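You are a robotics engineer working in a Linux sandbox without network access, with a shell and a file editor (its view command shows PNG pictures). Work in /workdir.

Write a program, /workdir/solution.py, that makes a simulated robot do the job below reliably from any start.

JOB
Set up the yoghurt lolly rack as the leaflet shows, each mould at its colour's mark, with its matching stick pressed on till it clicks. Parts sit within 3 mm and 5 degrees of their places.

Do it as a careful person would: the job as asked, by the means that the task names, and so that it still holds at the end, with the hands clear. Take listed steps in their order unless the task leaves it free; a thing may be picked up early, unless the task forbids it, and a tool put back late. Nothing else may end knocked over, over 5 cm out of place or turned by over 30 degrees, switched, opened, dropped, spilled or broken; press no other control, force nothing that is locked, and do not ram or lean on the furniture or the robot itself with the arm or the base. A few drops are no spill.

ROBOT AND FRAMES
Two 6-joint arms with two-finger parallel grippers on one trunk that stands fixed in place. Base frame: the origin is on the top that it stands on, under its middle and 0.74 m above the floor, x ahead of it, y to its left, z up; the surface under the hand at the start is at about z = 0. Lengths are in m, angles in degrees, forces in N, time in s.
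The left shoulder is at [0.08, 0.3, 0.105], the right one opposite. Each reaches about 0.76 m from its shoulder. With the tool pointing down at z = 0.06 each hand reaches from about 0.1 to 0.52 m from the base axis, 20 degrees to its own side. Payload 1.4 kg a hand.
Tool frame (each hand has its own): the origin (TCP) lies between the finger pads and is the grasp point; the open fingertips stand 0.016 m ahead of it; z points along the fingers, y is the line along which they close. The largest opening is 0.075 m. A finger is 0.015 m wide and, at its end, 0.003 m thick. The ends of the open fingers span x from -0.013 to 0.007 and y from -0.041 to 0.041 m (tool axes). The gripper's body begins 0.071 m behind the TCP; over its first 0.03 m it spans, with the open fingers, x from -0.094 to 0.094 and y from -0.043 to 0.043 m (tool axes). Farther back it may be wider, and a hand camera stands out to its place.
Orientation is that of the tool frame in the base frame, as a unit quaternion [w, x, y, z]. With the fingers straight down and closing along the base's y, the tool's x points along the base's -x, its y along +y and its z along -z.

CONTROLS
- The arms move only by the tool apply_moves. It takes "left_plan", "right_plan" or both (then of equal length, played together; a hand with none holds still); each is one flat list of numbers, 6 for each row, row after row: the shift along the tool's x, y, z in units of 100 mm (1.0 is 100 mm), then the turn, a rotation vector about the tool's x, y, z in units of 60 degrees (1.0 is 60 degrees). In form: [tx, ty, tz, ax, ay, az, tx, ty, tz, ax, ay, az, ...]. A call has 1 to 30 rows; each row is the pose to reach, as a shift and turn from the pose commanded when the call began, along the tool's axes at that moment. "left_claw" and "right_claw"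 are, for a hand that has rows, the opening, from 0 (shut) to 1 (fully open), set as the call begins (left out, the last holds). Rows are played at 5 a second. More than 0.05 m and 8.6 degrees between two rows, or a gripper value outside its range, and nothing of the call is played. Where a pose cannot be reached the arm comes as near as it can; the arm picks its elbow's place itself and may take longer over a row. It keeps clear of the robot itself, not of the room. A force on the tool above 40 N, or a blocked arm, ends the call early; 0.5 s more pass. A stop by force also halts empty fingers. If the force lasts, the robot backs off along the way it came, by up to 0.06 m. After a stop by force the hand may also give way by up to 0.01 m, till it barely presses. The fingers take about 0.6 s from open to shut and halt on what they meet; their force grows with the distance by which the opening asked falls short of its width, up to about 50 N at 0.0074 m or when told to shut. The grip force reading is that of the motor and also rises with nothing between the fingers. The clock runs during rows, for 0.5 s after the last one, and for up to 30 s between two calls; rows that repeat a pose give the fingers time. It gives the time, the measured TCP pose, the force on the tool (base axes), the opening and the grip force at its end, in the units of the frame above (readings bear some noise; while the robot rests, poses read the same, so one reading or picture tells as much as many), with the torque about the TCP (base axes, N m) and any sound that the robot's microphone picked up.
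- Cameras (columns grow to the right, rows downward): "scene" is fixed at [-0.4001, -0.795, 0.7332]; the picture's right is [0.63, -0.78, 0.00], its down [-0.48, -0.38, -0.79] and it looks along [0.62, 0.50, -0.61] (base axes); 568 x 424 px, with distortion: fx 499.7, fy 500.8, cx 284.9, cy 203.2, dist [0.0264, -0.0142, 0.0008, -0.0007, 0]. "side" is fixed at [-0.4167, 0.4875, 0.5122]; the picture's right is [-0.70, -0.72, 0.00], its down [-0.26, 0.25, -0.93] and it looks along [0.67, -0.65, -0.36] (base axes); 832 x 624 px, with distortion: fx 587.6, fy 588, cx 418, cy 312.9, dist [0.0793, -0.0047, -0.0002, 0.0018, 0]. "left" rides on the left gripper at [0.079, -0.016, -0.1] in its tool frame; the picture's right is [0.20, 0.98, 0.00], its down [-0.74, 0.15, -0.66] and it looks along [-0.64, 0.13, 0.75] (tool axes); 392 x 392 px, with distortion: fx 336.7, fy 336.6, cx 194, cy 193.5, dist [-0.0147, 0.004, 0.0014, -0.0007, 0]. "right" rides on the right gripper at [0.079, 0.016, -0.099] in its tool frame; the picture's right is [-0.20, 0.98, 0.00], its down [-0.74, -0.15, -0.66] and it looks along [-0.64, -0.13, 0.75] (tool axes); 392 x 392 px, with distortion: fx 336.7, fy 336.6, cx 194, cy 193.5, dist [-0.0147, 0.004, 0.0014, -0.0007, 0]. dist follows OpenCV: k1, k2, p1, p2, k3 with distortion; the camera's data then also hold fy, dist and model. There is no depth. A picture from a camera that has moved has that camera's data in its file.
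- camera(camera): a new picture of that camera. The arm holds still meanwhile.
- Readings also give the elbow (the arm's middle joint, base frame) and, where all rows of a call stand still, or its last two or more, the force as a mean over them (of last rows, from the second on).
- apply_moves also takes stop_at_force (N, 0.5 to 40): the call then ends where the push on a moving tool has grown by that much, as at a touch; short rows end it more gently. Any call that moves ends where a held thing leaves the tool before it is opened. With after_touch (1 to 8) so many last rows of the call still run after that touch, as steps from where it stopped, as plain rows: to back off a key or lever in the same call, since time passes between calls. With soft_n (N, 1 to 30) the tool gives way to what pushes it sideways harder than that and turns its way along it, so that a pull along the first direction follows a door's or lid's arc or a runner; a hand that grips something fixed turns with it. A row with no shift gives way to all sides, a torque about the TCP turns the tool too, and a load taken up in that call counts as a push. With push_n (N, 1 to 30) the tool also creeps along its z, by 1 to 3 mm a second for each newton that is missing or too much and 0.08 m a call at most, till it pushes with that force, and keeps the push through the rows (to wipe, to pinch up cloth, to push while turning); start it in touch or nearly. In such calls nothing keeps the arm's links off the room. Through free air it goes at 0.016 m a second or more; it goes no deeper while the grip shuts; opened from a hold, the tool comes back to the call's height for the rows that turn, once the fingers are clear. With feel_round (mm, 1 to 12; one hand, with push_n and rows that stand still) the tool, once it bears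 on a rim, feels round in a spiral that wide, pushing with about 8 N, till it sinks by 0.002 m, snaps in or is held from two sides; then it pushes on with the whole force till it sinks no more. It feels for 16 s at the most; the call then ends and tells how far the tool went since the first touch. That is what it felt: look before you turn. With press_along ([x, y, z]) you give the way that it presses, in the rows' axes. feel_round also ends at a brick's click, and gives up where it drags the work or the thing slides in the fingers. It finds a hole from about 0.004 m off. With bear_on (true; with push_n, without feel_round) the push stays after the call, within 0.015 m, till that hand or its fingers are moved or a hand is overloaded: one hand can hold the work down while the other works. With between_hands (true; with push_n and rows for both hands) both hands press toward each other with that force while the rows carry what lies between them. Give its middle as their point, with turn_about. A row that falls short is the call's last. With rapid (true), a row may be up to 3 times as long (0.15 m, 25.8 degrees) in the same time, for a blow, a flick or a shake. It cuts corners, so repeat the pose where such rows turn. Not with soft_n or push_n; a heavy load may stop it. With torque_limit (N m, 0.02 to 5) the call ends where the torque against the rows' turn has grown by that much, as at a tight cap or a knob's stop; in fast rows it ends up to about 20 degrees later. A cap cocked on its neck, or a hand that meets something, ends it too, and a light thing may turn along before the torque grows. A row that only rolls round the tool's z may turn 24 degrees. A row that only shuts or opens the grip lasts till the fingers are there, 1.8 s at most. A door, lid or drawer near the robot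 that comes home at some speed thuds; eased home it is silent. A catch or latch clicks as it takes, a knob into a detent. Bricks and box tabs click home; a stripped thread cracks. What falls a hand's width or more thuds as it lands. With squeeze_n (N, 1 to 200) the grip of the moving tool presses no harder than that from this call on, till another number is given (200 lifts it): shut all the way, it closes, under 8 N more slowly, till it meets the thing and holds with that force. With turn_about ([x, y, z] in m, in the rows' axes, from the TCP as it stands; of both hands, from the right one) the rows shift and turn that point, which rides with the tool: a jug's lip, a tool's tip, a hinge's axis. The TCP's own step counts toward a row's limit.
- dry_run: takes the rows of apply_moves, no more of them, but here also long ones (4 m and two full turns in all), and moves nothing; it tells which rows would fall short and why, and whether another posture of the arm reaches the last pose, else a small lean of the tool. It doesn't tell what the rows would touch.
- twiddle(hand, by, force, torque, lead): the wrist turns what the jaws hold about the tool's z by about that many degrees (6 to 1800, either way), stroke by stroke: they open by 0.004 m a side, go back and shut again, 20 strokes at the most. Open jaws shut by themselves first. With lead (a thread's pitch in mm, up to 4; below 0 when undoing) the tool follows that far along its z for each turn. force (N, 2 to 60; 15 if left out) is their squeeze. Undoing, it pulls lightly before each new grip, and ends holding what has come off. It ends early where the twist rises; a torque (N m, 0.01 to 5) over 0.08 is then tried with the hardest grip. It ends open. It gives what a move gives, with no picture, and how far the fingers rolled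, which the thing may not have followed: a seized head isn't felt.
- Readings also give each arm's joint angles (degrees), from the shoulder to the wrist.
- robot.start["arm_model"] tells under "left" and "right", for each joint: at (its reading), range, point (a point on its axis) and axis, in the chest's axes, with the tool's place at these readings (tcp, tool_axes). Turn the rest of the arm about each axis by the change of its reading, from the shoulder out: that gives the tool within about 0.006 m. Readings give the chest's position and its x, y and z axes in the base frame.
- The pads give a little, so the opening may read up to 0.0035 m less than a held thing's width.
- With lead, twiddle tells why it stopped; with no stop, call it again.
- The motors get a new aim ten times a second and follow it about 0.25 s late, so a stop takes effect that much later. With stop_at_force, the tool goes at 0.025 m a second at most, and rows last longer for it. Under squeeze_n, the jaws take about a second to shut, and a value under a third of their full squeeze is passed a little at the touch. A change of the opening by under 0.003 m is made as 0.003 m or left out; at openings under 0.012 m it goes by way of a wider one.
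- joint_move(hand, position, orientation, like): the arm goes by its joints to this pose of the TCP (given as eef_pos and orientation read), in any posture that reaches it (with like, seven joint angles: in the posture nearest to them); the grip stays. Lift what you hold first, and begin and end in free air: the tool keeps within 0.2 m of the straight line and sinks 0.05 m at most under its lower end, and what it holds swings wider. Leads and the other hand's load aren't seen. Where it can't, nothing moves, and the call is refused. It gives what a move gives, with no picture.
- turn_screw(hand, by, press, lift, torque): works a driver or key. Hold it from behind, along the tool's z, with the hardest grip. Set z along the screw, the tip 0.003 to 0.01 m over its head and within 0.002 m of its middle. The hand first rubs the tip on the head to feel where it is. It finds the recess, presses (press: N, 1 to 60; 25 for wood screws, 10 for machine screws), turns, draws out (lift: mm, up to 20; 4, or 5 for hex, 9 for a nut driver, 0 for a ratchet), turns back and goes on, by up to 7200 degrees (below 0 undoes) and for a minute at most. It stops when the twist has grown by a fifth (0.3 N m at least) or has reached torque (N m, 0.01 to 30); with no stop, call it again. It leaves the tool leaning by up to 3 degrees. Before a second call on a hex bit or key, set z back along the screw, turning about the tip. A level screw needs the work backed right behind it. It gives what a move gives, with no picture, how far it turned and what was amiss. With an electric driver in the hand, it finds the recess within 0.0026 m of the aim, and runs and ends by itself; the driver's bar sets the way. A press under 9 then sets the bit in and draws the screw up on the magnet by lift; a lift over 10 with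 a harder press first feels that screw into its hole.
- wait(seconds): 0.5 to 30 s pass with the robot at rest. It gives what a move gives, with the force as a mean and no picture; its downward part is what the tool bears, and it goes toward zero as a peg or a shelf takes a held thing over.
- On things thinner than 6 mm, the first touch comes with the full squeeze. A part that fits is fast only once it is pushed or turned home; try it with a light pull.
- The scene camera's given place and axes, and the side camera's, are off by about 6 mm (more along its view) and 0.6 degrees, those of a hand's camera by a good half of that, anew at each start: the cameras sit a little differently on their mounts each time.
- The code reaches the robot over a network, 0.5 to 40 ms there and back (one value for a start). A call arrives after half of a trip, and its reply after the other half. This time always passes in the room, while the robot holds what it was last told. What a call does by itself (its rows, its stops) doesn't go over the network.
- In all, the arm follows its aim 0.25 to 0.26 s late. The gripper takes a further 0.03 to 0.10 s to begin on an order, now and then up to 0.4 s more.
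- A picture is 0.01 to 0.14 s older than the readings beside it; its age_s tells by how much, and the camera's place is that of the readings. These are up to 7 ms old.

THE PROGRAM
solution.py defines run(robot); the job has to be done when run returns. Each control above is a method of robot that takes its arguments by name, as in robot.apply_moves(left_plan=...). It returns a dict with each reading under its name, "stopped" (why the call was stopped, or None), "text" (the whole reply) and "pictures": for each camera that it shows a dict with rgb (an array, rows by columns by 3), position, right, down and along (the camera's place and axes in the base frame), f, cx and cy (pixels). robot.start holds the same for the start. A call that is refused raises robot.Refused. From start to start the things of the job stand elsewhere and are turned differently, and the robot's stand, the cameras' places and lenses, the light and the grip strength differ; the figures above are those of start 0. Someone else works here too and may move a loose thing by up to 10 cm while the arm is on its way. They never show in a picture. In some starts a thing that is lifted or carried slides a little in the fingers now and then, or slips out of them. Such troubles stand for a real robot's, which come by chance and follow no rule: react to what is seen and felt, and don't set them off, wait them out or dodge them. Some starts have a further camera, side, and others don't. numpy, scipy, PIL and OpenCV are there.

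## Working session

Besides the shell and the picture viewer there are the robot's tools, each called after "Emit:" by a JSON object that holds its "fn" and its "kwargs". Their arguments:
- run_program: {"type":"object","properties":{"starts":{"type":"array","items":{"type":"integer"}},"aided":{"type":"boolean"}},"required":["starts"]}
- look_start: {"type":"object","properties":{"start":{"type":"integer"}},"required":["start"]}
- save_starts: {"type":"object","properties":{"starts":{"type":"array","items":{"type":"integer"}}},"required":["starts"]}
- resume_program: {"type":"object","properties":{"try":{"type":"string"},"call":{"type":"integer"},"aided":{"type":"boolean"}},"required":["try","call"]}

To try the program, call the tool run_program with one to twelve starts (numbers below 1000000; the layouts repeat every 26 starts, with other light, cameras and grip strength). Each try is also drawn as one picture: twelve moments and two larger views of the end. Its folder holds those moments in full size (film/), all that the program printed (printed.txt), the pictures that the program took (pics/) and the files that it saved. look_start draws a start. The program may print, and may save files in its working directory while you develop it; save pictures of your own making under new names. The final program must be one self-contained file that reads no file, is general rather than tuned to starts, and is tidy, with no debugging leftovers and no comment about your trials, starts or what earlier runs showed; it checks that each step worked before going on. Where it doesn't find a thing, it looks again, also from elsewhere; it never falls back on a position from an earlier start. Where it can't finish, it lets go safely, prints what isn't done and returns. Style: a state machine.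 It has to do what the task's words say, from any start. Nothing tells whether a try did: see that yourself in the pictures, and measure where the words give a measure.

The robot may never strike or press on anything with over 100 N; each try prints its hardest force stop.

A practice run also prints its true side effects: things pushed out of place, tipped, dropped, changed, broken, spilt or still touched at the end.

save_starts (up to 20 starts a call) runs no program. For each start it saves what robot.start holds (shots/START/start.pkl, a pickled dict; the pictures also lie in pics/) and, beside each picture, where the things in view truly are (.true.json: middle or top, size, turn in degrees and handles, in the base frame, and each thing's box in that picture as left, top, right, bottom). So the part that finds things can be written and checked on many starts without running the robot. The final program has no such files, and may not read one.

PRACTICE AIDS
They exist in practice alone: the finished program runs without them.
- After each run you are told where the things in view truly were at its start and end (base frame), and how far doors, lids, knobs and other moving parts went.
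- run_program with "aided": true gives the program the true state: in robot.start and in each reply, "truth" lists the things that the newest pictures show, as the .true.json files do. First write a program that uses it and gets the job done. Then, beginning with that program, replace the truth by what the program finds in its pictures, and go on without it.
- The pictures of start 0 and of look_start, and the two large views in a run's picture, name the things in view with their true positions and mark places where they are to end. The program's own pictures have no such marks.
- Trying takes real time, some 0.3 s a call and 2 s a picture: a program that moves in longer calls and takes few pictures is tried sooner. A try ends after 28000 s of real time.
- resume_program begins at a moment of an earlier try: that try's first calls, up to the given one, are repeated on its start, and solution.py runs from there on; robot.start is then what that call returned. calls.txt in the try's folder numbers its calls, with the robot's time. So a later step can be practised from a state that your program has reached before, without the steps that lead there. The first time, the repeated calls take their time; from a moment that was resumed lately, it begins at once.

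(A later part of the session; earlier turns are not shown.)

```bash
cd /workdir && sed -n 1,520p solution.py
```

```text
"""Assembles the yoghurt lolly rack: plate on its posts, five moulds, five sticks.

The arms' readings are off by degrees, so every picture of a known part also
calibrates the arm that took it. Parts are found by fitting their outlines,
grasps and paths are planned against the parts found, and a state machine
checks each step before it takes the next.
"""
import contextlib
import itertools

import cv2
import numpy as np

# --------------------------------------------------------------------------
# Rigid motions. Poses are 4 x 4 matrices; a twist is (rotation, shift).
# --------------------------------------------------------------------------

DEG = np.pi / 180
MM = 1e-3
X, Y, Z = 0, 1, 2
UP = np.array([0.0, 0.0, 1.0])


def shift(x=0.0, y=0.0, z=0.0):
    x, y, z = np.broadcast_arrays(x, y, z)
    pose = np.tile(np.eye(4), x.shape + (1, 1))
    pose[..., 0, 3], pose[..., 1, 3], pose[..., 2, 3] = x, y, z
    return pose


def turn(axis, angle):
    angle = np.asarray(angle, float)
    i, j = (axis + 1) % 3, (axis + 2) % 3
    pose = np.tile(np.eye(4), angle.shape + (1, 1))
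    pose[..., i, i] = pose[..., j, j] = np.cos(angle)
    pose[..., j, i] = np.sin(angle)
    pose[..., i, j] = -pose[..., j, i]
    return pose


def flat(x, y, yaw, z=0.0):
    return shift(x, y, z) @ turn(Z, yaw)


def inverse(pose):
    result = np.array(pose)
    result[..., :3, :3] = np.swapaxes(pose[..., :3, :3], -1, -2)
    result[..., :3, 3:] = -result[..., :3, :3] @ pose[..., :3, 3:]
    return result


def apply(pose, points):
    return np.asarray(points) @ np.swapaxes(pose[..., :3, :3], -1, -2) + (
        pose[..., None, :3, 3] if pose.ndim > 2 else pose[:3, 3])


def from_twist(twist):
    pose = shift(*twist[3:])
    pose[:3, :3] = cv2.Rodrigues(np.array(twist[:3], float))[0]
    return pose


def to_twist(pose):
    r = pose[:3, :3]
    axis = np.array([r[2, 1] - r[1, 2], r[0, 2] - r[2, 0], r[1, 0] - r[0, 1]]) / 2
    sine, cosine = np.linalg.norm(axis), (np.trace(r) - 1) / 2
    if cosine < -0.9:
        return np.r_[cv2.Rodrigues(np.array(r))[0].ravel(), pose[:3, 3]]
    return np.r_[axis * np.arctan2(sine, cosine) / max(sine, 1e-12), pose[:3, 3]]


def adjoint(pose):
    """Takes twists from the axes of `pose` to those of its parent."""
    r, (x, y, z) = pose[:3, :3], pose[:3, 3]
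    result = np.zeros((6, 6))
    result[:3, :3] = result[3:, 3:] = r
    result[3:, :3] = np.array([[0, -z, y], [z, 0, -x], [-y, x, 0]]) @ r
    return result


def difference(a, b):
    """The distance and the angle between two poses."""
    twist = to_twist(inverse(a) @ b)
    return np.linalg.norm(twist[3:]), np.linalg.norm(twist[:3])


def exceeds(a, b, distance, angle):
    """Whether two poses differ by more than this distance or this angle."""
    return np.any(np.greater(difference(a, b), (distance, angle)))


def between(a, b, share):
    return a @ from_twist(to_twist(inverse(a) @ b) * share)


def heading(pose):
    return np.arctan2(pose[1, 0], pose[0, 0])


def spread(degrees, millimetres):
    """The six standard deviations of a twist."""
    return np.r_[np.broadcast_to(degrees, 3) * DEG, np.broadcast_to(millimetres, 3) * MM]


def ramp(value, low, high):
    return np.clip((value - low) / (high - low), 0, 1)


def unit(vectors):
    return vectors / np.maximum(np.linalg.norm(vectors, axis=-1, keepdims=True), 1e-12)


def cross(a, b):
    return a[..., [1, 2, 0]] * b[..., [2, 0, 1]] - a[..., [2, 0, 1]] * b[..., [1, 2, 0]]


def rotation_of(pose):
    return shift(*-pose[:3, 3]) @ pose


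class Boxes:
    """A set of boxes with rounded corners."""

    def __init__(self, boxes):
        self.backs = inverse(np.array([pose for pose, _, _ in boxes]))
        self.halves = np.array([half for _, half, _ in boxes])
        self.radii = np.array([radius for _, _, radius in boxes])

    def distances(self, points, chosen=slice(None)):
        """Signed distances, one row for each chosen box."""
        beyond = np.abs(apply(self.backs[chosen], points)) - self.halves[chosen, None]
        x, y, z = np.moveaxis(beyond, -1, 0)
        outside = np.sqrt(np.maximum(x, 0) ** 2 + np.maximum(y, 0) ** 2 + np.maximum(z, 0) ** 2)
        inside = np.minimum(np.maximum(np.maximum(x, y), z), 0)
        return outside + inside - self.radii[chosen, None]

    def crossings(self, starts, ends, margin):
        """Where segments enter and leave each box, as shares of their lengths."""
        origins = apply(self.backs, starts)
        steps = apply(self.backs, ends) - origins + 1e-12
        halves = (self.halves + 0.85 * self.radii[:, None] + margin)[:, None] * np.sign(steps)
        return np.array([((-halves - origins) / steps).max(-1), ((halves - origins) / steps).min(-1)])

    def hide(self, eye, points, margin=1 * MM):
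        """Which points lie in or behind a box, as seen from the eye."""
        enter, leave = self.crossings(eye[None], points, margin)
        return ((enter < leave) & (enter < 1) & (enter > 0)).any(0)


# --------------------------------------------------------------------------
# The parts, drawn in millimetres. x is a part's long side and z points up.
# --------------------------------------------------------------------------

COLOURS = ("pink", "orange", "yellow", "brown", "blue")  # along the plate's x
PITCH = 64 * MM
SLOTS = {colour: (index - 2) * PITCH for index, colour in enumerate(COLOURS)}
PLATE_ON_REST, PLATE_ON_POSTS, PLATE_THICKNESS = 14 * MM, 50 * MM, 8 * MM
POCKET_FLOOR = 6 * MM
MOULD_HEIGHT = 85 * MM
BLOCK_HEIGHT = 56 * MM
PLUG_DEPTH = 6.5 * MM
LEAFLET_LEAN = 30 * DEG
SHEET = shift(z=5 * MM) @ turn(X, np.pi / 2 - LEAFLET_LEAN) @ shift(y=0.1485)  # in the leaflet
HALF_TURN = turn(Z, np.pi)


def box(size, centre, lean=0.0, radius=0.0):
    """A box with rounded corners: its pose, its half sizes and its radius."""
    return turn(X, lean) @ shift(*np.multiply(centre, MM)), np.multiply(size, MM / 2), radius * MM


def corners_of(part):
    pose, half, _ = part
    return apply(pose, half * list(itertools.product((-1, 1), repeat=3)))


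def ring(length, width, radius, z, steps=4):
    angles = (np.arange(4)[:, None] + np.linspace(0, 1, steps)) * np.pi / 2
    corners = np.array([(1, 1), (-1, 1), (-1, -1), (1, -1)])[:, None] * [
        length / 2 - radius, width / 2 - radius]
    points = (corners + radius * np.stack([np.cos(angles), np.sin(angles)], -1)).reshape(-1, 2)
    return np.c_[points, np.full(len(points), z)] * MM


def beads(start, end, count):
    """A row of balls (x, y, z, radius)."""
    return np.linspace(start, end, count) * MM


def mirrored(balls, *axes):
    for axis in axes:
        balls = np.vstack([balls, balls * np.where(np.arange(4) == axis, -1, 1)])
    return np.unique(balls, axis=0)


BOXES = {
    "mould": [box((43, 23, 42), (0, 0, 21)), box((48.5, 27.2, 43), (0, 0, 63.5))],
    "stick": [box((55.6, 34.3, 3.6), (0, 0, 1.8)), box((44, 21, 6.5), (0, 0, -3.25)),
              box((12, 3.4, 50), (0, 0, -30.6)), box((21, 7.7, 36), (0, 0, 21.5))],
    "plate": [box((374, 58, 8), (0, 0, 4))],
    "base": [box((380, 90, 6), (0, 0, 3)), box((320, 40, 14), (0, 0, 7))]
            + [box(size, (x, 0, size[2] / 2)) for x in (-174, 174)
               for size in ((18, 18, 50), (8, 8, 66))],
    "rest": [box((10, 80, 14), (x, 0, 7)) for x in (-97, 97)],
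    "block": [box((150, 190, 56), (0, 0, 28))],
    "leaflet": [box((420, 40, 297), (0, 20, 148.5), lean=-LEAFLET_LEAN),
                box((420, 150, 60), (0, 118, 30)), box((4000, 400, 4000), (0, 400, 0))],
}

# The same, but with the plate's slots open, for a finger to go through.
FINE_BOXES = {**BOXES, "plate": [box((374, 16, 8), (0, y, 4)) for y in (-21, 21)]
              + [box((18, 26, 8), (x, 0, 4)) for x in range(-160, 161, 64)]}

BALLS = {
    "mould": mirrored(np.vstack([beads((9, 0, 10, 10), (11, 0, 72, 13.5), 6),
                                 beads((21, 10, 82, 3), (15.5, 6.5, 3, 3), 2)]), X, Y),
    "stick": mirrored(np.vstack([beads((24, 13, 1.8, 3), (0, 14, 1.8, 3), 3),
                                 beads((25, 0, 1.8, 3), (14, 0, -1, 6), 2),
                                 beads((3, 0, -12, 3), (2, 0, -53, 3), 5),
                                 beads((6, 0, 12, 4), (6, 0, 35.5, 4), 3)]), X, Y),
    "plate": mirrored(np.vstack([beads((0, y, 4, 4), (183, y, 4, 4), 14)
                                 for y in (0, 12, 25)]), X, Y),
}

# Convex pieces, whose joint outline is what a camera sees of a part.
PIECES = {
    "mould": [np.vstack([ring(37.4, 19.4, 5, 0), ring(48.5, 27.2, 6.9, 84.6)])],
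    "stick": [np.vstack([ring(55.6, 34.3, 8.2, 0), ring(55.6, 34.3, 8.2, 3.6)]),
              np.vstack([ring(44.9, 21.9, 4, 0), ring(39.3, 18.5, 4, -6.5)]),
              np.vstack([ring(12.1, 3.4, 1.5, 0, 2), ring(12.1, 3.4, 1.5, -51.6, 2),
                         ring(8, 2.4, 1, -55.6, 2)]),
              np.vstack([ring(18.1, 7.9, 2.5, 3.6, 3), ring(21.9, 7.7, 2.5, 35.4, 3),
                         ring(15.6, 6.3, 2, 39.5, 3)])],
}

MARKS = {colour: [ring(53, 13, 0, 8, 1) + [x, 0.0216, 0],
                  np.vstack([ring(53, 1, 0, z, 1) for z in (0, 8)]) + [x, -0.029, 0]]
         for colour, x in SLOTS.items()}

FINGER = np.array([(4.8, 0.3, 16.3), (5.9, 2.6, 15.8), (-6.5, -0.2, 14.9), (8.9, -0.1, 8.3),
                   (6.1, 7.3, -11.2), (-25.9, 0.7, -7.3), (10.2, 4.3, -68), (5.3, 25.3, -54.5),
                   (-67.1, 2.7, -54.4), (4.4, 25.5, -68)]) * MM


def finger_pieces(gap):
    fingers = [(FINGER + [0, gap / 2, 0]) * [1, side, 1] for side in (1, -1)]
    return [piece for finger in fingers for piece in (finger[:6], finger[3:])]


# The camera pole in the middle of the robot, and the foot of each arm with the room above its flange.
STAND = [box((0, 50, 110), (0, 0, 0), radius=52),
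         (turn(Y, -21 * DEG) @ shift(z=0.5), np.array([0, 0, 0.42]), 0.035)]
FOOT = [box((0, 0, 120), (0, 0, 20), radius=42), box((78, 206, 60), (0, 0, 30)),
        box((0, 0, 0), (0, 0, 98), radius=65)]


# --------------------------------------------------------------------------
# An arm: its ideal kinematics, its errors, and the room that it takes up.
# --------------------------------------------------------------------------

UPPER_ARM, FOREARM, WRIST = 0.264, (-0.06, 0.245), 0.074
SHOULDER = (0.02, 0.105)
AXES = (Z, Y, Y, Y, X, Z)
LINKS = (shift(), shift(SHOULDER[0], 0, SHOULDER[1]), shift(z=UPPER_ARM),
         shift(FOREARM[0], 0, FOREARM[1]), shift(z=WRIST), shift(), shift(0.044, 0, 0.1663))
LOWER_LIMITS = np.array([-145, -86, 5, -87, -87, -117]) * DEG
UPPER_LIMITS = np.array([145, 116, 172, 87, 87, 117]) * DEG
STRAIGHT_ELBOW = 8 * DEG - np.arctan2(*FOREARM)
MASSES = ((1, 1.47, (0, 0, 0.132)), (2, 0.98, (-0.03, 0, 0.122)), (3, 0.47, (0, 0, 0.059)),
          (5, 1.05, (0.002, 0, 0.045)))  # link, kg, centre
OPEN = 0.075

# An arm's errors: a twist before each joint and before the tool, the camera's
# place on its mount, each joint's give under load, and the first joint's play.
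TWISTS, MOUNT, GIVE, PLAY, ERROR_COUNT = slice(0, 42), slice(42, 48), slice(48, 54), 54, 55
USUAL_ERRORS = np.r_[np.zeros(48), np.array([0, 0.02, 0.2, 0.2, 0.8, 0, -0.08]) * DEG]
ERROR_SPREAD = np.r_[
    spread((0.7, 0.7, 2.2), (2, 2, 2)), np.tile(spread((0.4, 2.2, 0.4), 1.5), 3),
    spread((2.2, 0.4, 0.4), 1.5), spread((0.4, 0.4, 2.2), 1.5), spread(0.2, 1),
    spread(0.5, (3, 3, 5)), np.array([0.001, 0.08, 0.2, 0.3, 0.5, 0.3, 0.06]) * DEG]

# Balls that cover the links, and the hand in the tool's axes, with some room to spare.
LINK_BALLS = (
    (1, np.vstack([beads((0, 0, 0, 42), 0, 1), beads((0, 0, 53, 52), (0, 0, 264, 52), 5)])),
    (2, np.vstack([beads((-52, 0, 5, 54), (-60, 0, 200, 42), 5), beads((-60, 0, 245, 48), 0, 1)])),
    (3, np.vstack([beads((0, 0, 74, 41), (-60, 0, 74, 41), 3), beads((-45, 0, 30, 35), 0, 1)])),
    (6, np.vstack([beads((-44, 0, -135, 35), (-44, 0, -108, 35), 2), beads((0, 0, -125, 11), (50, 0, -112, 11), 3),
                   beads((-80, 0, -97, 20), 0, 1)]
        + [beads((x, -41, -78, 11), (x, 41, -78, 11), 5) for x in (-85, -57, -30, -5)])),
)
CAMERA_BALL = 24 * MM
COARSE_BALLS = (*LINK_BALLS[:3], (6, np.array([(-44, 0, -90, 75), (79, 0, -99, 40), (-10, 0, -25, 65)]) * MM))
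COARSE_RADII = np.concatenate([balls[:, 3] for _, balls in COARSE_BALLS])
FINGER_BALLS = np.vstack([
    beads((3.5, 1.6, 14.5, 1.7), (-6, 1.6, 14.5, 1.7), 3), beads((6, 2.3, 7, 2.5), (5, 3.6, -10, 3.8), 4),
    beads((-11, 2, 6, 2.2), (-25, 2.8, -11, 3), 3), beads((-33, 4, -22, 4), (-62, 7, -50, 8), 4),
    beads((1, 5, -20, 6), (-4, 9, -46, 10), 3), beads((-17, 4, -24, 5), (-33, 8, -44, 9), 2),
    beads((-4, 12, -61, 12), (-78, 12, -61, 12), 5), beads((-89, 5, -58, 5.5), (-89, 17, -58, 5.5), 2)])
ROUGH_HAND = np.array([(0, 0, 5, 13), (-12, 0, -16, 20), (-8, 0, -48, 28), (-50, 0, -52, 28), (-15, 0, -85, 42),
                       (-70, 0, -85, 42), (-44, 0, -160, 50), (35, 0, -115, 14), (79, 0, -99, 28)]) * MM
HAND_EXTREMES = mirrored(np.array([(0, 0, 15, 1), (79, 0, -99, 14), (-89, 20, -58, 6), (-80, 0, -97, 20),
                                   (-85, 41, -78, 11), (-5, 41, -78, 11)]) * MM, Y)


def finger_balls(gap):
    return mirrored(FINGER_BALLS + [0, gap / 2, 0, 0], Y)


def slack(q):
    """How far postures are from the ends of the joints' ranges."""
    nearest = np.minimum(q - LOWER_LIMITS, UPPER_LIMITS - q).min(-1)
    return np.minimum(nearest, (q[..., 2] - STRAIGHT_ELBOW) / 2)


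def beside_upper_arm(frames, balls):
    """How far balls in the tool's axes are from the axis of the upper arm."""
    x, y, z = np.moveaxis(apply(inverse(frames[1]) @ frames[6], balls[:, :3]), -1, 0)
    return (np.sqrt(x ** 2 + y ** 2 + (z - np.clip(z, 0, UPPER_ARM)) ** 2) - balls[:, 3]).min(-1)


def camera_pose(picture):
    left, _, right = np.linalg.svd(np.array([picture[axis] for axis in ("right", "down", "along")]).T)
    pose = shift(*picture["position"])
    pose[:3, :3] = left @ right
    return pose


class Arm:
    """Joint angles are those that the motors read; poses are true ones."""

    def __init__(self, side, start):
        self.side = side
        self.foot = shift(*start["arm_model"][side]["point"][0][:2])
        self.swing_sign = start["arm_model"][side]["axis"][0][Z]
        self.given_mount = inverse(self.read_pose(start)) @ camera_pose(start["pictures"][side])
        self.q, self.sweep = np.zeros(6), 0.0
        self.tints = []  # the prevailing colour of each picture that its camera has taken
        self.held = None
        self.offering = None  # the grasp and the grip in which it holds a part out for the other hand
        self.strain = np.zeros(6)  # by how much its joints have been told to press on
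        self.set_errors(USUAL_ERRORS)
        self.read(start)

    def set_errors(self, errors):
        self.errors = errors
        twists = errors[TWISTS].reshape(-1, 6)
        self.links = [link @ from_twist(twist) for link, twist in zip(LINKS, twists)]
        self.offsets = twists[np.arange(6), AXES]
        self.mount = self.given_mount @ from_twist(errors[MOUNT])

    def read_pose(self, reply):
        w, *vector = reply[self.side + "_orientation"]
        rotation = unit(np.array(vector)) * 2 * np.arctan2(np.linalg.norm(vector), w)
        return from_twist(np.r_[rotation, reply[self.side + "_eef_pos"]])

    def read(self, reply):
        self.reading = self.read_pose(reply)
        q = self.ideal_angles(self.reading, self.swing_sign * reply[self.side + "_joint angles"][0] * DEG)
        if abs(q[0] - self.q[0]) > 0.3 * DEG:
            self.sweep = np.sign(q[0] - self.q[0])
        self.q = q
        self.gap = reply[self.side + "_finger_gap"]
        self.force = np.array(reply[self.side + "_contact_force"])

    def chain(self, q, links):
        frames, frame = [], self.foot
        for index, axis in enumerate(AXES):
            frame = frame @ links[index] @ turn(axis, q[..., index])
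            frames.append(frame)
        return frames + [frame @ links[-1]]

    def ideal_pose(self, q):
        return self.chain(q, LINKS)[-1]

    def ideal_angles(self, pose, known_swing=None):
        """Closed-form inverse kinematics; an arm that falls short has a straight elbow."""
        wrist = inverse(self.foot) @ pose @ inverse(LINKS[-1])
        swing = np.arctan2(wrist[..., Y, 3], wrist[..., X, 3])
        if known_swing is not None and np.cos(swing - known_swing) < 0:  # the wrist is behind the axis
            swing -= np.copysign(np.pi, swing)
        local = turn(Z, -swing) @ wrist
        lean = -np.arcsin(np.clip(local[..., 1, 2], -1, 1))
        pitch = np.arctan2(local[..., 0, 2], local[..., 2, 2]) % (2 * np.pi)
        rest = turn(X, -lean) @ turn(Y, -pitch) @ local
        out = local[..., X, 3] - SHOULDER[0] - WRIST * np.sin(pitch)
        up = local[..., Z, 3] - SHOULDER[1] - WRIST * np.cos(pitch)
        forearm = np.hypot(*FOREARM)
        bend = np.arccos(np.clip((out ** 2 + up ** 2 - UPPER_ARM ** 2 - forearm ** 2)
                                 / (2 * UPPER_ARM * forearm), -1, 1))
        shoulder = np.arctan2(out, up) - np.arctan2(forearm * np.sin(bend),
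                                                    UPPER_ARM + forearm * np.cos(bend))
        elbow = bend - np.arctan2(*FOREARM)
        return np.stack([swing, shoulder, elbow, pitch - shoulder - elbow, lean,
                         np.arctan2(rest[..., 1, 0], rest[..., 0, 0])], -1)

    def loads(self, q):
        """The torque of gravity about each joint."""
        frames = self.chain(q, LINKS)
        torques = np.zeros(np.shape(q))
        for link, mass, centre in MASSES:
            point = frames[link] @ np.r_[centre, 1]
            for joint in range(1, link + 1):
                lever, axis = point - frames[joint][..., 3], frames[joint][..., AXES[joint]]
                torques[..., joint] += 9.81 * mass * (lever[..., 0] * axis[..., 1]
                                                      - lever[..., 1] * axis[..., 0])
        return torques

    def frames(self, q, sweep=0.0, loads=None):
        bent = q + self.errors[GIVE] * (self.loads(q) if loads is None else loads)
        bent[..., 0] += self.errors[PLAY] * sweep
        return self.chain(bent, self.links)

    def pose(self, q=None):
        return (self.frames(self.q, self.sweep) if q is None else self.frames(q))[-1]

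    def angles(self, pose, rounds=2):
        """The readings at which the tool truly has this pose, and whether it can."""
        aim = self.ideal_angles(pose)
        q = aim - self.offsets
        for _ in range(rounds):
            step = aim - self.ideal_angles(self.pose(q))
            q = q + step / np.maximum(1, np.abs(step).max(-1, keepdims=True) / 0.1)
            q += np.maximum(STRAIGHT_ELBOW - 3 * DEG - q[..., 2:3], 0) * [0, -0.5, 1, -0.5, 0, 0]
        return q, (slack(q) > 0) & (aim[..., 2] > STRAIGHT_ELBOW)

    def camera_jacobian(self, q, sweep, loads):
        """The camera's true pose, and how it moves in its own axes with each error."""
        frames = self.frames(q, sweep, loads)
        camera = frames[-1] @ self.mount
        back = inverse(camera)
        blocks = [adjoint(back @ frame @ link) for frame, link in zip([self.foot] + frames, self.links)]
        joints = np.stack([block[:, axis] for block, axis in zip(blocks, AXES)], 1)
        return camera, np.hstack(blocks + [np.eye(6), joints * loads, joints[:, :1] * sweep])

    def bodies(self, gap):
        """The groups of balls that make up the arm, each with the link that carries it."""
        camera = np.r_[self.given_mount[:3, 3], CAMERA_BALL][None]
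        return [*LINK_BALLS, (6, camera), (6, finger_balls(gap))]

    def centres(self, q):
        """Where the coarse balls are in these postures."""
        frames = self.frames(q)
        return np.concatenate([apply(frames[link], balls[:, :3]) for link, balls in COARSE_BALLS], -2)

    def boxes(self, q=None):
        """The arm as it stands, or in this posture."""
        frames = self.frames(self.q if q is None else q)
        return [(shift(*centre), np.zeros(3), radius) for link, balls in self.bodies(self.gap)
                for centre, radius in zip(apply(frames[link], balls[:, :3]), balls[:, 3])]

    def distances(self, postures, other, route):
        """For each of its postures, how near the other arm comes along a route."""
        apart = self.centres(postures)[:, :, None, None] - other.centres(route)
        return (np.linalg.norm(apart, axis=-1) - COARSE_RADII[:, None, None] - COARSE_RADII).min((1, 2, 3))


# --------------------------------------------------------------------------
# Pictures, and the fitting of a part's edges to one of them.
# --------------------------------------------------------------------------

# Hue from, hue to (degrees) and least saturation, with the table's colour as white.
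HUES = {"pink": (-50, -8, 0.24), "orange": (35, 64, 0.22), "yellow": (66, 105, 0.26),
        "brown": (-6, 35, 0.15), "blue": (-155, -100, 0.2), "wood": (34, 62, 0.14)}
CHANNELS = {name: index for index, name in enumerate([*HUES, "light", "dark"])}
GRIPPER_ROW = 0.83  # the share of a picture's rows that the gripper's body leaves free


def chroma(colours):
    return np.diff(np.log(colours + 6))


def table_colour(image, tints):
    """The table's colour in a picture: near the tint that prevails in all of its camera's, to which it adds its own."""
    pixels = image.reshape(-1, 3)[::7]
    tints.append(np.median(pixels[pixels[:, 1] >= 0.6 * np.percentile(pixels[:, 1], 70)], 0))
    usual = np.median(tints, 0)
    plain = (np.linalg.norm(chroma(pixels) - chroma(usual), axis=1) < 0.2) & (pixels[:, 1] > 0.55 * usual[1])
    return np.median(pixels[plain], 0) if plain.sum() > 70 else usual


class View:
    """A picture of a hand's camera, with the state of the arm that took it."""

    def __init__(self, picture, arm, arm_boxes):
        self.arm, self.gap, self.sweep = arm, arm.gap, arm.sweep
        self.arm_boxes = arm_boxes  # what may hide things: the other arm, and its own upper arm
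        self.q = arm.ideal_angles(camera_pose(picture) @ inverse(arm.given_mount), arm.q[0])
        self.loads = arm.loads(self.q)
        self.focal = np.array([picture["f"], picture.get("fy", picture["f"])])
        self.centre = np.array([picture["cx"], picture["cy"]])
        self.size = np.array(picture["rgb"].shape[1::-1])
        matrix = np.r_[np.c_[np.diag(self.focal), self.centre], [(0, 0, 1)]]
        maps = cv2.initUndistortRectifyMap(matrix, np.array(picture.get("dist", np.zeros(5)), float),
                                           None, matrix, tuple(map(int, self.size)), cv2.CV_32FC1)
        image = cv2.remap(picture["rgb"].astype(np.float32), *maps, cv2.INTER_CUBIC,
                          borderMode=cv2.BORDER_REPLICATE)
        self.image = cv2.GaussianBlur(np.maximum(image, 0), (0, 0), 0.6)
        self.sightings, self.weight = [], 1.0
        self.refresh()
        self.features = self.measure_features()

    def refresh(self):
        self.pose, self.jacobian = self.arm.camera_jacobian(self.q, self.sweep, self.loads)

    def forget_picture(self):
        self.image = self.features = self.brighter_than_wood = None

    def measure_features(self):
        """For each channel, how much each pixel belongs to it."""
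        image = cv2.GaussianBlur(self.image, (0, 0), 0.5)
        image /= table_colour(image, self.arm.tints)
        red, green = np.moveaxis(image[..., :2] - image[..., 1:], -1, 0)
        hue, saturation = np.arctan2(green, red) / DEG, np.hypot(red, green) / (image.max(-1) + 0.1)
        maps = [ramp(hue, low - 4, low + 4) * ramp(hue, high + 4, high - 4)
                * ramp(saturation, 0.75 * least, 1.2 * least) for low, high, least in HUES.values()]
        self.brighter_than_wood = np.maximum(ramp(saturation, 0.3, 0.45), ramp(np.hypot(red, green), 0.3, 0.42))
        light = 4 * np.log(self.image.mean(-1) + 10)
        return np.array(maps + [light, -light], np.float32)

    def discount_wood(self, mask):
```

```bash
cd /workdir && sed -n 2225,2710p solution.py
```

```text
CATCHING = 26 * MM  # a stick that is deeper in its mould than this would lift the mould with it
FREE_HEIGHT = {"plate": 0.075, "mould": 0.066, "stick": 0.153}  # above this, a part is out of the rack
LANDMARKS = {"plate": [(-0.17, 0.008), (0, 0.008), (0.17, 0.008)], "mould": [(0, MOULD_HEIGHT)],
             "base": [(-0.15, 0.014), (0, 0.014), (0.15, 0.014)], "stick": [(0, 0.02)]}  # x, z
# How far a part may seem to be off its place: sideways and upward at its landmarks, and by its turn.
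LEEWAY = {"plate": (3.5 * MM, 3.5 * MM, 2 * DEG), "mould": (10 * MM, 3.5 * MM, 7 * DEG),
          "stick": (12 * MM, 7 * MM, 8 * DEG)}
TRIES_IN_A_ROW, MOST_TRIES, MOST_SETBACKS, MOST_TROUBLES = 3, 18, 6, 60

# Where to feel for a seat, in turn. A mould is tilted about the slot that it has passed.
SLOT = shift(z=40 * MM)
AROUND = [(0, 0), (0, 1), (0, -1), (1, 0), (-1, 0)]
NUDGES = {
    "plate": [shift(2 * MM * x, 2 * MM * y) for x, y in AROUND] + [turn(Z, 0.6 * DEG), turn(Z, -0.6 * DEG)],
    "mould": [SLOT @ turn(X, 2.2 * DEG * y) @ turn(Y, 3 * DEG * x) @ inverse(SLOT) for x, y in AROUND],
    "stick": [shift(1.5 * MM * x, 1.5 * MM * y) for x, y in AROUND],
}


class Job:
    """A state machine: each state does one step, checks it, and returns the next state."""

    def __init__(self, robot):
        self.robot, self.world = robot, World(robot.start)
        self.driver = Driver(robot, self.world)
        self.steps = ([self.world.plate], self.world.moulds, self.world.sticks)  # the leaflet's order
        self.parts = [thing for step in self.steps for thing in step]
        self.tries = dict.fromkeys(self.parts, 0)
        self.failures = {thing: [] for thing in self.parts}  # the arms and grasps that did not do
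        self.thing = self.arm = self.grasp = None  # the part in work, and how it is taken
        self.origin = None  # where it was taken from
        self.stroke = None  # by how much it is to slide, if it is only shoved
        self.planned_grip = None  # how it sat in the hand when its way was planned
        self.support = self.seat = None  # on what it goes next (None: the room), and where on that
        self.nudges, self.setbacks = [], 0

    def run(self):
        state, troubles = self.wake, 0
        while state:
            try:
                state = state()
            except (Trouble, self.robot.Refused) as trouble:
                print(f"{state.__name__}: {trouble}")
                troubles += 1
                if troubles > MOST_TROUBLES:
                    self.tries, self.setbacks = dict.fromkeys(self.parts, MOST_TRIES), MOST_SETBACKS
                state = self.recover if troubles < MOST_TROUBLES + 6 else self.report

    # Where the parts are.

    def in_place(self, thing):
        if thing.missing:
            return False
        goal, marks = self.world.nearest_goal(thing), [(x, 0, z) for x, z in LANDMARKS[thing.kind]]
        offsets = apply(thing.pose, marks) - apply(goal, marks)
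        rise = max(offsets[:, Z].max(), -offsets[:, Z].min() / 3)  # a part cannot truly sink into its seat
        off = np.hypot(*offsets.T[:2]).max(), rise, difference(goal, thing.pose)[1]
        return np.all(np.less(off, LEEWAY[thing.kind]))

    def caught(self):
        """Whether the part in work is a stick that stands deep in its mould."""
        thing, mould = self.thing, self.world.support_of(self.thing)
        if thing.kind != "stick" or not mould.fitted:
            return False
        offset = to_twist(inverse(self.world.nearest_goal(thing)) @ thing.pose)
        return thing.clicked or np.all(np.abs(offset) < spread(18, (12, 12, CATCHING / MM)))

    def urgency(self, thing):
        """The part in work goes on for a while; then lying parts, which need more room in the rack."""
        return self.tries[thing] // TRIES_IN_A_ROW, thing is not self.thing, thing.missing or thing.pose[Z, Z] > 0.9

    def plan(self):
        thing = self.thing
        planner = Planner(self.world, thing, self.failures[thing])
        if thing.kind == "stick" and not self.world.support_of(thing).fitted:
            cost, *move = planner.plan_stopover()
        elif thing.kind == "plate" and self.setbacks > 2:
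            cost, *move = planner.plan([self.origin])
        else:
            cost, *move = planner.plan(self.world.goals(thing), self.setbacks)
        awkward = not np.isfinite(cost) or difference(move[1]["skew"], shift())[1] > 15 * DEG
        shoving = awkward and thing.colour and not thing.holder and self.tries[thing] > TRIES_IN_A_ROW
        self.stroke = None
        if shoving and not planner.obstructed(self.world.goals(thing)[0]):
            price, *shove = plan_shove(self.world, thing, self.failures[thing])
            if np.isfinite(price):
                cost, move, self.stroke = price, shove, shove[-1]
        if not np.isfinite(cost):
            self.tries[thing] += 0 if thing.holder else TRIES_IN_A_ROW - 1
            raise Trouble(f"no way to move the {thing.name}")
        return move

    def aim_at(self, target):
        final = any(difference(goal, target)[0] < 3 * MM for goal in self.world.goals(self.thing))
        self.support = self.world.support_of(self.thing) if final else None
        self.seat = inverse(self.support.pose) @ target if final else target
        self.nudges = list(NUDGES[self.thing.kind])

    def target(self, view):
        """Where the part goes next, as this view shows it."""
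        return self.support.seen_in(view) @ self.seat if self.support else self.seat

    def tool_for(self, pose, above=0.0):
        return shift(z=above) @ pose @ inverse(self.thing.grip)

    def tool_over(self, pose):
        """The tool's pose with the part just free above this one."""
        lifted = shift(z=lift_of(self.thing, pose)) @ pose
        return tipped(self.arm, self.tool_for(lifted), self.thing, lifted) if self.support else self.tool_for(lifted)

    # Looking.

    def look(self):
        """Takes a picture with the working hand, and follows up whatever has moved."""
        thing, arm = self.thing, self.arm
        if arm.held and arm.gap < EMPTY:
            raise Trouble(f"the {thing.name} has slipped out of the hand")
        view = self.driver.look(arm)
        finder = Finder(self.world, [view])
        if arm.held and thing.colour and not thing.shown_in(view):
            finder.in_hand(thing)
        if arm.held and thing.lost:
            raise Trouble(f"the {thing.name} does not show in the hand")
        if arm.held and self.planned_grip is not None and exceeds(self.planned_grip, thing.grip, 15 * MM, 12 * DEG):
            raise Trouble(f"the {thing.name} has turned in the hand")
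        if not self.world.other(arm).offering:
            for colour in COLOURS:
                finder.small(colour)
        elif not thing.shown_in(view):  # it may sit in the other hand a little otherwise than it seemed
            fit = self.world.fit_at(view, thing, thing.pose, PUSHED)
            if fit.good() and fit.count >= 50:
                self.world.put(thing, thing.pose, PUSHED, fit)
        return view

    def height(self):
        """Takes a picture, and tells how far the held part's higher end is above its seat."""
        offset = inverse(self.target(self.look())) @ self.thing.pose
        return max(apply(offset, (x, 0, 0))[Z] for x, _ in LANDMARKS[self.thing.kind])

    def examine(self, things, arms, most=1):
        """Looks at these things till all of them have been in view; returns the views."""
        points = np.array([apply(thing.pose, (x, 0, z)) for thing in things for x, z in LANDMARKS[thing.kind]])
        needs, views = np.ones(len(points)), []
        while len(views) < most and needs.max() > 0.5:
            view, shown = self.driver.look_at(arms, points, needs, but=things)
            needs *= 1 - shown
            views.append(view)
        return views

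    def search(self, things, least, most):
        """Looks round until all these things are found: first where they were, or where their colour shows."""
        world, views = self.world, []
        spots = grid(shift(), (-0.15, 0.85), (-0.95, 0.95), 0.05)
        points = np.c_[spots, np.full(len(spots), 0.03)][world.within_reach(spots, 0.75)]
        needs, hints, used = np.ones(len(points)), [thing.pose[:3, 3] for thing in things if thing.place], []
        for count in range(most):
            for hint in hints:
                if all(np.linalg.norm(hint - other) > 0.06 for other in used):
                    needs += (25 if count else 100) * np.exp(-np.sum((points - hint)[:, :2] ** 2, 1) / 0.07 ** 2)
                    used.append(hint)
            arms = [world.arms[count % 2]] if count < least else [arm for arm in world.arms if not arm.held]
            view, shown = self.driver.look_at(arms, points, needs * world.promise(points))
            needs *= 1 - 0.85 * shown
            views.append(view)
            if count >= max(least / 2 - 1, 1):
                finder, thorough = Finder(world, views), len(things) == 1 or count > 2 * least
                finder.everything(thorough)
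                if least and not finder.agree():
                    world.begin_afresh()
                    finder.everything(thorough)
                hints = [patch.view.on_level(patch.centre, 0.03) for thing in things
                         if thing.missing and thing.colour and world.leaflet.place
                         for patch in finder.patches(thing.colour)[:2]]
            if count + 1 >= least and not any(thing.missing for thing in things):
                return True
        return False

    def find(self, thing):
        if thing.missing and not self.search([thing], 0, 14):
            self.tries[self.thing] += TRIES_IN_A_ROW - 1
            raise Trouble(f"the {thing.name} is not to be found")

    def check_base(self):
        base = self.world.base
        self.find(base)
        views = self.examine([base], [arm for arm in self.world.arms if not arm.held] + [self.arm] * bool(self.arm), 3)
        Finder(self.world, views).recount()
        if not any(map(base.shown_in, views)):
            base.misses = SURELY_GONE
            self.find(base)

    # States.

    def wake(self):
        """Takes the first pictures, and draws the arms in."""
        for arm in self.world.arms:
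            self.driver.look(arm)
        for arm in self.world.arms:
            self.driver.follow(arm, [arm.q, HOME])
        return self.survey

    def survey(self):
        """Looks for all things; the work begins once the rack and the leaflet are among those found."""
        world = self.world
        for _ in range(TRIES_IN_A_ROW):
            self.search(world.things, 10, 30)
            if all(thing.place for thing in (world.plate, world.base, world.leaflet)):
                return self.choose
        return self.finish

    def choose(self):
        """Picks the next part."""
        world = self.world
        for step in self.steps:
            waiting = [thing for thing in step if not thing.fitted and self.tries[thing] < MOST_TRIES
                       and (thing is world.plate or world.support_of(thing).fitted)]
            if waiting:
                self.thing, self.setbacks = min(waiting, key=self.urgency), 0
                self.tries[self.thing] += 1
                return self.locate
        return self.inspect

    def locate(self):
        """Makes sure that the part's place is known, and picks an arm and a grasp."""
        thing = self.thing
        if thing is self.world.plate:
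            self.check_base()
        elif self.tries[thing] > TRIES_IN_A_ROW and not thing.missing:
            self.examine([thing], self.world.arms)
        self.find(thing)
        if (thing.kind != "stick" or thing.clicked) and self.in_place(thing):
            thing.fitted = True
            return self.choose
        arm, grasp, _ = self.plan()
        if self.arm not in (None, arm):
            self.driver.park(self.arm)
        self.arm, self.grasp = arm, grasp
        return self.reach

    def reach(self):
        """Brings the open hand before the part, and makes sure that the part is still there."""
        thing, arm, driver = self.thing, self.arm, self.driver
        pose, before = thing.pose, self.grasp["pose"] @ self.grasp["skew"] @ shift(z=-APPROACH)

        def check():
            self.look()
            if thing.lost or exceeds(pose, thing.pose, 15 * MM, 12 * DEG):
                raise Trouble(f"the {thing.name} is not where it was")

        driver.grip(arm, self.grasp["width"] + OPEN_BY)
        driver.go(arm, driver.space(arm, alone=True).hover(pose @ before, 0.07))
        check()
        driver.go(arm, arm.angles(thing.pose @ before, 3)[0])
        check()
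        return self.take if self.stroke is None else self.shove

    def close_in(self):
        """Goes the last stretch to the grasp; returns the part's pose."""
        thing, arm, driver = self.thing, self.arm, self.driver
        pose = thing.seen_in(driver.latest[arm])
        tool = pose @ self.grasp["pose"] @ self.grasp["skew"]
        driver.settle(arm, tool @ shift(z=-APPROACH / 2), 1.2 * MM)
        driver.slide(arm, tool, stop_at_force=TOUCH)
        if difference(arm.pose(), tool)[0] > 6 * MM:
            raise Trouble(f"the hand met something on its way to the {thing.name}")
        return pose

    def shove(self):
        """Slides a part to a better place, where it is then looked for."""
        thing, arm, driver = self.thing, self.arm, self.driver
        tool = self.close_in() @ self.grasp["pose"]
        driver.grip(arm, 0, GENTLE_SQUEEZE)
        if not self.grasp["width"] and meets(thing, self.grasp["pose"][None], -UP, OFF_EDGES)[0]:
            driver.bear_down(arm, NEAR + OFF_EDGES)
            tool = arm.pose()
        if arm.gap > EMPTY or not self.grasp["width"]:
            driver.slide(arm, shift(*self.stroke) @ tool, stop_at_force=1.5 * TOUCH)
        self.world.put(thing, shift(*(arm.pose() - tool)[:2, 3]) @ thing.pose, PUSHED)
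        thing.misses = SURELY_GONE
        self.failures[thing].append((arm, self.grasp["pose"]))
        driver.withdraw(arm, self.grasp["width"] + OPEN_BY)
        driver.rise(arm)
        return self.choose

    def take(self):
        """Grips the part, and lifts it or has the other hand let go of it."""
        thing, arm, driver, grasp = self.thing, self.arm, self.driver, self.grasp
        giver, askew = self.world.other(arm), difference(grasp["skew"], shift())[1] > 5 * DEG
        if giver.offering and not thing.shown_in(driver.latest[arm]):
            raise Trouble(f"the {thing.name} does not show in the other hand")
        pose = self.close_in()
        driver.grip(arm, 0, GENTLE_SQUEEZE if askew else SQUEEZE[thing.kind])
        least, most = (0, grasp["width"] + 12 * MM) if askew else grasp["width"] + np.array([-5, 4]) * MM
        if not max(least, EMPTY) < arm.gap < most:
            thing.misses = SURELY_GONE
            raise Trouble(f"the jaws missed the {thing.name}")
        caught, driver.clicked = self.caught(), False
        miss = to_twist(inverse(arm.pose()) @ pose @ grasp["pose"]) * [0, 1, 0, 1, 0, 1]
        self.world.take(thing, arm, grasp, from_twist(miss) @ inverse(grasp["pose"]))
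        if giver.offering:
            giver.offering = None
            driver.withdraw(giver, giver.gap + OPEN_BY)
            driver.park(giver)
            return self.carry
        self.origin = pose
        if caught:
            return self.loosen
        if driver.slide(arm, shift(z=lift_of(thing, pose)) @ arm.pose())["stopped"]:
            raise Trouble(f"the {thing.name} did not come up")
        if askew:
            driver.grip(arm, 0, SQUEEZE[thing.kind])
        driver.rise(arm)
        return self.carry

    def carry(self):
        """Brings the part over the place where it is to go next, or holds it out for the other hand."""
        thing, arm, driver, world = self.thing, self.arm, self.driver, self.world
        self.planned_grip = None
        view = self.look()
        support = world.support_of(thing)
        self.find(support)
        if support.kind == "mould" and not (support.fitted and self.in_place(support)):
            self.examine([support], [arm])
            support.fitted = self.in_place(support)
        taker, grasp, target = self.plan()
        self.planned_grip = thing.grip
        if taker is not arm:
            driver.go(arm, arm.angles(self.tool_for(target), 3)[0])
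            world.hold_out(thing, self.look())
            self.arm, self.grasp = taker, grasp
            return self.reach
        self.aim_at(target)
        if self.support is world.base:  # the plate hides the base from straight above
            driver.go(arm, driver.space(arm, alone=True).aside(shift(z=0.03) @ self.tool_over(target)))
            if not world.base.shown_in(self.look()) or self.setbacks:
                self.check_base()
        driver.go(arm, driver.space(arm, alone=True).hover(self.tool_over(self.target(view)), 0.05))
        driver.go(arm, arm.angles(self.tool_over(self.target(self.look())), 3)[0])
        return self.align

    def align(self):
        """Lines the part up, and lowers it to just above its seat."""
        thing, support = self.thing, self.support
        target = self.target(self.look())
        if support and support is not self.world.base and support.misses >= 2:
            support.misses = SURELY_GONE
            raise Trouble(f"the {support.name} is not at its place")
        if support and support.kind == "mould" and not self.in_place(support):
            raise Trouble(f"the {support.name} does not seem to sit right")
        self.driver.settle(self.arm, self.tool_over(target))
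        if lift_of(thing, target) > LAST_STRETCH[thing.kind]:
            self.driver.slide(self.arm, self.tool_for(target, LAST_STRETCH[thing.kind]), stop_at_force=TOUCH)
        return self.lower

    def lower(self):
        """Sets the part down; if it stands on an edge, tries a little to the side."""
        thing, arm, driver = self.thing, self.arm, self.driver
        target = self.target(self.look()) @ self.nudges.pop(0)
        above = min(LAST_STRETCH[thing.kind], lift_of(thing, target))
        if exceeds(thing.pose, shift(z=above) @ target, 15 * MM, 12 * DEG):
            raise Trouble(f"the {thing.name} did not go in")
        driver.settle(arm, self.tool_for(target, above), 0.5 * MM)
        if self.support and thing.kind == "stick":
            return self.press
        # Each of these short steps makes up for the joints' friction in the one before.
        for height in (0.85 * above, 0.7 * above, 0.55 * above, -1 * MM)[0 if self.support else -1:]:
            if driver.slide(arm, self.tool_for(target, height), 4 * MM, stop_at_force=TOUCH)["stopped"]:
                break
        return self.ease if self.support and self.height() > SEATED[thing.kind] else self.release

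    def ease(self):
        """Lifts a part off the edge that it stands on, for another try."""
        if not self.nudges and self.thing.kind == "plate":
            raise Trouble("the plate does not go onto its posts")
        if not self.nudges:
            return self.release
        self.driver.slide(self.arm, shift(z=7 * MM) @ self.arm.pose())
        return self.lower

    def loosen(self):
        """Raises and straightens a stick that stands in its mould, a little elsewhere at each try."""
        thing, arm = self.thing, self.arm
        self.planned_grip = None
        self.aim_at(self.world.nearest_goal(thing))
        target = self.target(self.look()) @ self.nudges[(self.tries[thing] - 1) // 2 % len(self.nudges)]
        above = (thing.pose - target)[Z, 3]
        self.driver.slide(arm, shift(z=np.clip(ON_RIM - above, 0, LOOSENING)) @ arm.pose())
        self.driver.settle(arm, self.tool_for(target, (thing.pose - target)[Z, 3]), 0.5 * MM)
        self.seat = self.seat @ inverse(self.target(self.driver.latest[arm])) @ target
        return self.press

    def press(self):
        """Pushes the stick down step by step till it clicks, and lets the mould guide it."""
        thing, arm, driver = self.thing, self.arm, self.driver
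        tool, arm.strain = self.tool_for(self.target(driver.latest[arm])), np.zeros(6)
        hardest, aside = TOUCH if thing.clicked else HARDEST_PUSH, np.zeros(2)
        for _ in range(30):
            above = (arm.pose() - tool)[Z, 3]
            if driver.clicked or arm.force[Z] > hardest or np.abs(arm.strain).max() > MOST_STRAIN or above < -6 * MM:
                break
            if above < ON_RIM and arm.force[Z] > 3:
                aside = np.clip(aside + YIELDING * arm.force[:2], -3.5 * MM, 3.5 * MM)
            reply = driver.slide(arm, shift(*aside, above - np.clip(above / 3, 2.5 * MM, 8 * MM)) @ tool)
            if reply["stopped"]:
                arm.strain = np.zeros(6)
            if reply["stopped"] or "out of reach" in reply["text"]:
                break
        driver.relax(arm)
        self.seat = self.seat @ shift(z=0 if driver.clicked else max(above, 0))
        return self.release

    def release(self):
        """Lets go, draws back, and looks where the part has come to rest."""
        thing, arm, driver = self.thing, self.arm, self.driver
        pose = self.support.pose @ self.seat if self.support else self.seat
        pressed = thing.kind == "stick" and self.support
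        driver.grip(arm, arm.gap + RELEASE_BY)
        thing.clicked |= bool(pressed and driver.clicked)
        self.world.let_go(thing, pose, PUSHED if pressed and not thing.clicked else JUST_PUT)
        thing.fitted = thing.clicked
        driver.slide(arm, arm.pose() @ shift(z=-APPROACH))
        self.look()
        driver.rise(arm)
        self.look()
        if not thing.fit and not thing.shown_in(self.examine([thing], [arm])[0]) and not thing.fitted:
            thing.misses = SURELY_GONE
        thing.clicked |= bool(pressed and driver.clicked)
        thing.fitted = (thing.kind != "stick" or thing.clicked) and self.in_place(thing)
        if self.support and not thing.fitted:
            self.failures[thing].append((arm, self.grasp["pose"]))
        return self.choose

    def recover(self):
        """Gets the hand clear. A part that is still held is carried anew or, at last, set down."""
        thing, arm, driver, world = self.thing, self.arm, self.driver, self.world
        if not arm:
            return self.choose if thing else self.survey
        self.setbacks += 1
        self.failures[thing].append((arm, self.grasp["pose"]))
        giver = world.other(arm)
        if giver.offering:
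            world.take(thing, giver, *giver.offering)
            self.arm, self.grasp = giver, thing.grasp
            driver.withdraw(arm, arm.gap + OPEN_BY)
            driver.park(arm)
            arm = giver
        if arm.held:
            driver.grip(arm, 0, SQUEEZE[thing.kind])
            if arm.gap > EMPTY and self.setbacks < MOST_SETBACKS:
                if self.caught():
                    return self.loosen
                driver.slide(arm, shift(z=np.clip(FREE_HEIGHT[thing.kind] - thing.pose[Z, 3], 0, 0.07)) @ arm.pose())
                driver.rise(arm)
                return self.carry
            if arm.gap > EMPTY:
                driver.slide(arm, shift(z=-thing.pose[Z, 3]) @ arm.pose(), stop_at_force=TOUCH)
            world.let_go(thing, thing.pose)
            thing.misses = SURELY_GONE
        if driver.space(arm).lowest(arm.q[None])[0] < TALLEST_PART + 0.03:
            driver.withdraw(arm, max(arm.gap, self.grasp["width"] + OPEN_BY))
        driver.rise(arm)
        return self.choose

    def inspect(self):
        """Looks the rack over; what is not as it should be is done again."""
        world = self.world
        outer = [thing for thing in world.moulds + world.sticks if thing.fitted and not world.buried(thing)]
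        if outer:
            self.examine(outer, world.arms, 3)
        wrong = [thing for thing in outer if not self.in_place(thing)]
        for thing in wrong:
            thing.fitted = False
        return self.choose if wrong else self.finish

    def finish(self):
        for arm in self.world.arms:
            self.driver.park(arm)
        return self.report

    def report(self):
        undone = [thing.name for thing in self.parts if not thing.fitted]
        print("Not done: " + ", ".join(undone) if undone else "The rack is set up.")


def run(robot):
    Job(robot).run()
```

```bash
cd /workdir && grep -n "UPRIGHT" solution.py | head -3; grep -n -i "DEV\b\|fault\|trial\|start [0-9]\|run [0-9]\|debug\|TODO\|earlier" solution.py | head; cp solution.py tmp/final_038.py; md5sum solution.py
```

```text
1665:ACROSS, ALONG, UPRIGHT = shift(), turn(Z, np.pi / 2), turn(X, np.pi / 2)  # how the jaws close
1697:        *[grasps((x, 0, -1.4), UPRIGHT, 10, [3], 2) for x in (-18, 18)]]),
753:        twists = np.random.default_rng(0).normal(size=(14, 6)) @ np.linalg.cholesky(self.covariance).T
1026:        earlier = [other for other in self.views if other.arm is arm and abs(other.gap - view.gap) < 0.02]
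1030:        if arm.held is None and len(earlier) < 4:
1319:        merit, fit, guess = max(rated, key=lambda rating: rating[0], default=(0, None, None))
1441:        twists = np.random.default_rng(0).normal(size=(2400, 6)) * spread(22, (12, 2, 12))
1605:    aims = np.clip(np.random.default_rng(0).normal(middle, 0.6, (300, 6)), LOWER_LIMITS, UPPER_LIMITS)
1630:        random = np.random.default_rng(1)
1703:    random = np.random.default_rng(0)
1754:        self.random = np.random.default_rng(len(failures))
1767:        for arm, row, earlier in zip(self.world.arms, costs, before):
68afb89b4d31f82674e4fb4933b91a23  solution.py
```

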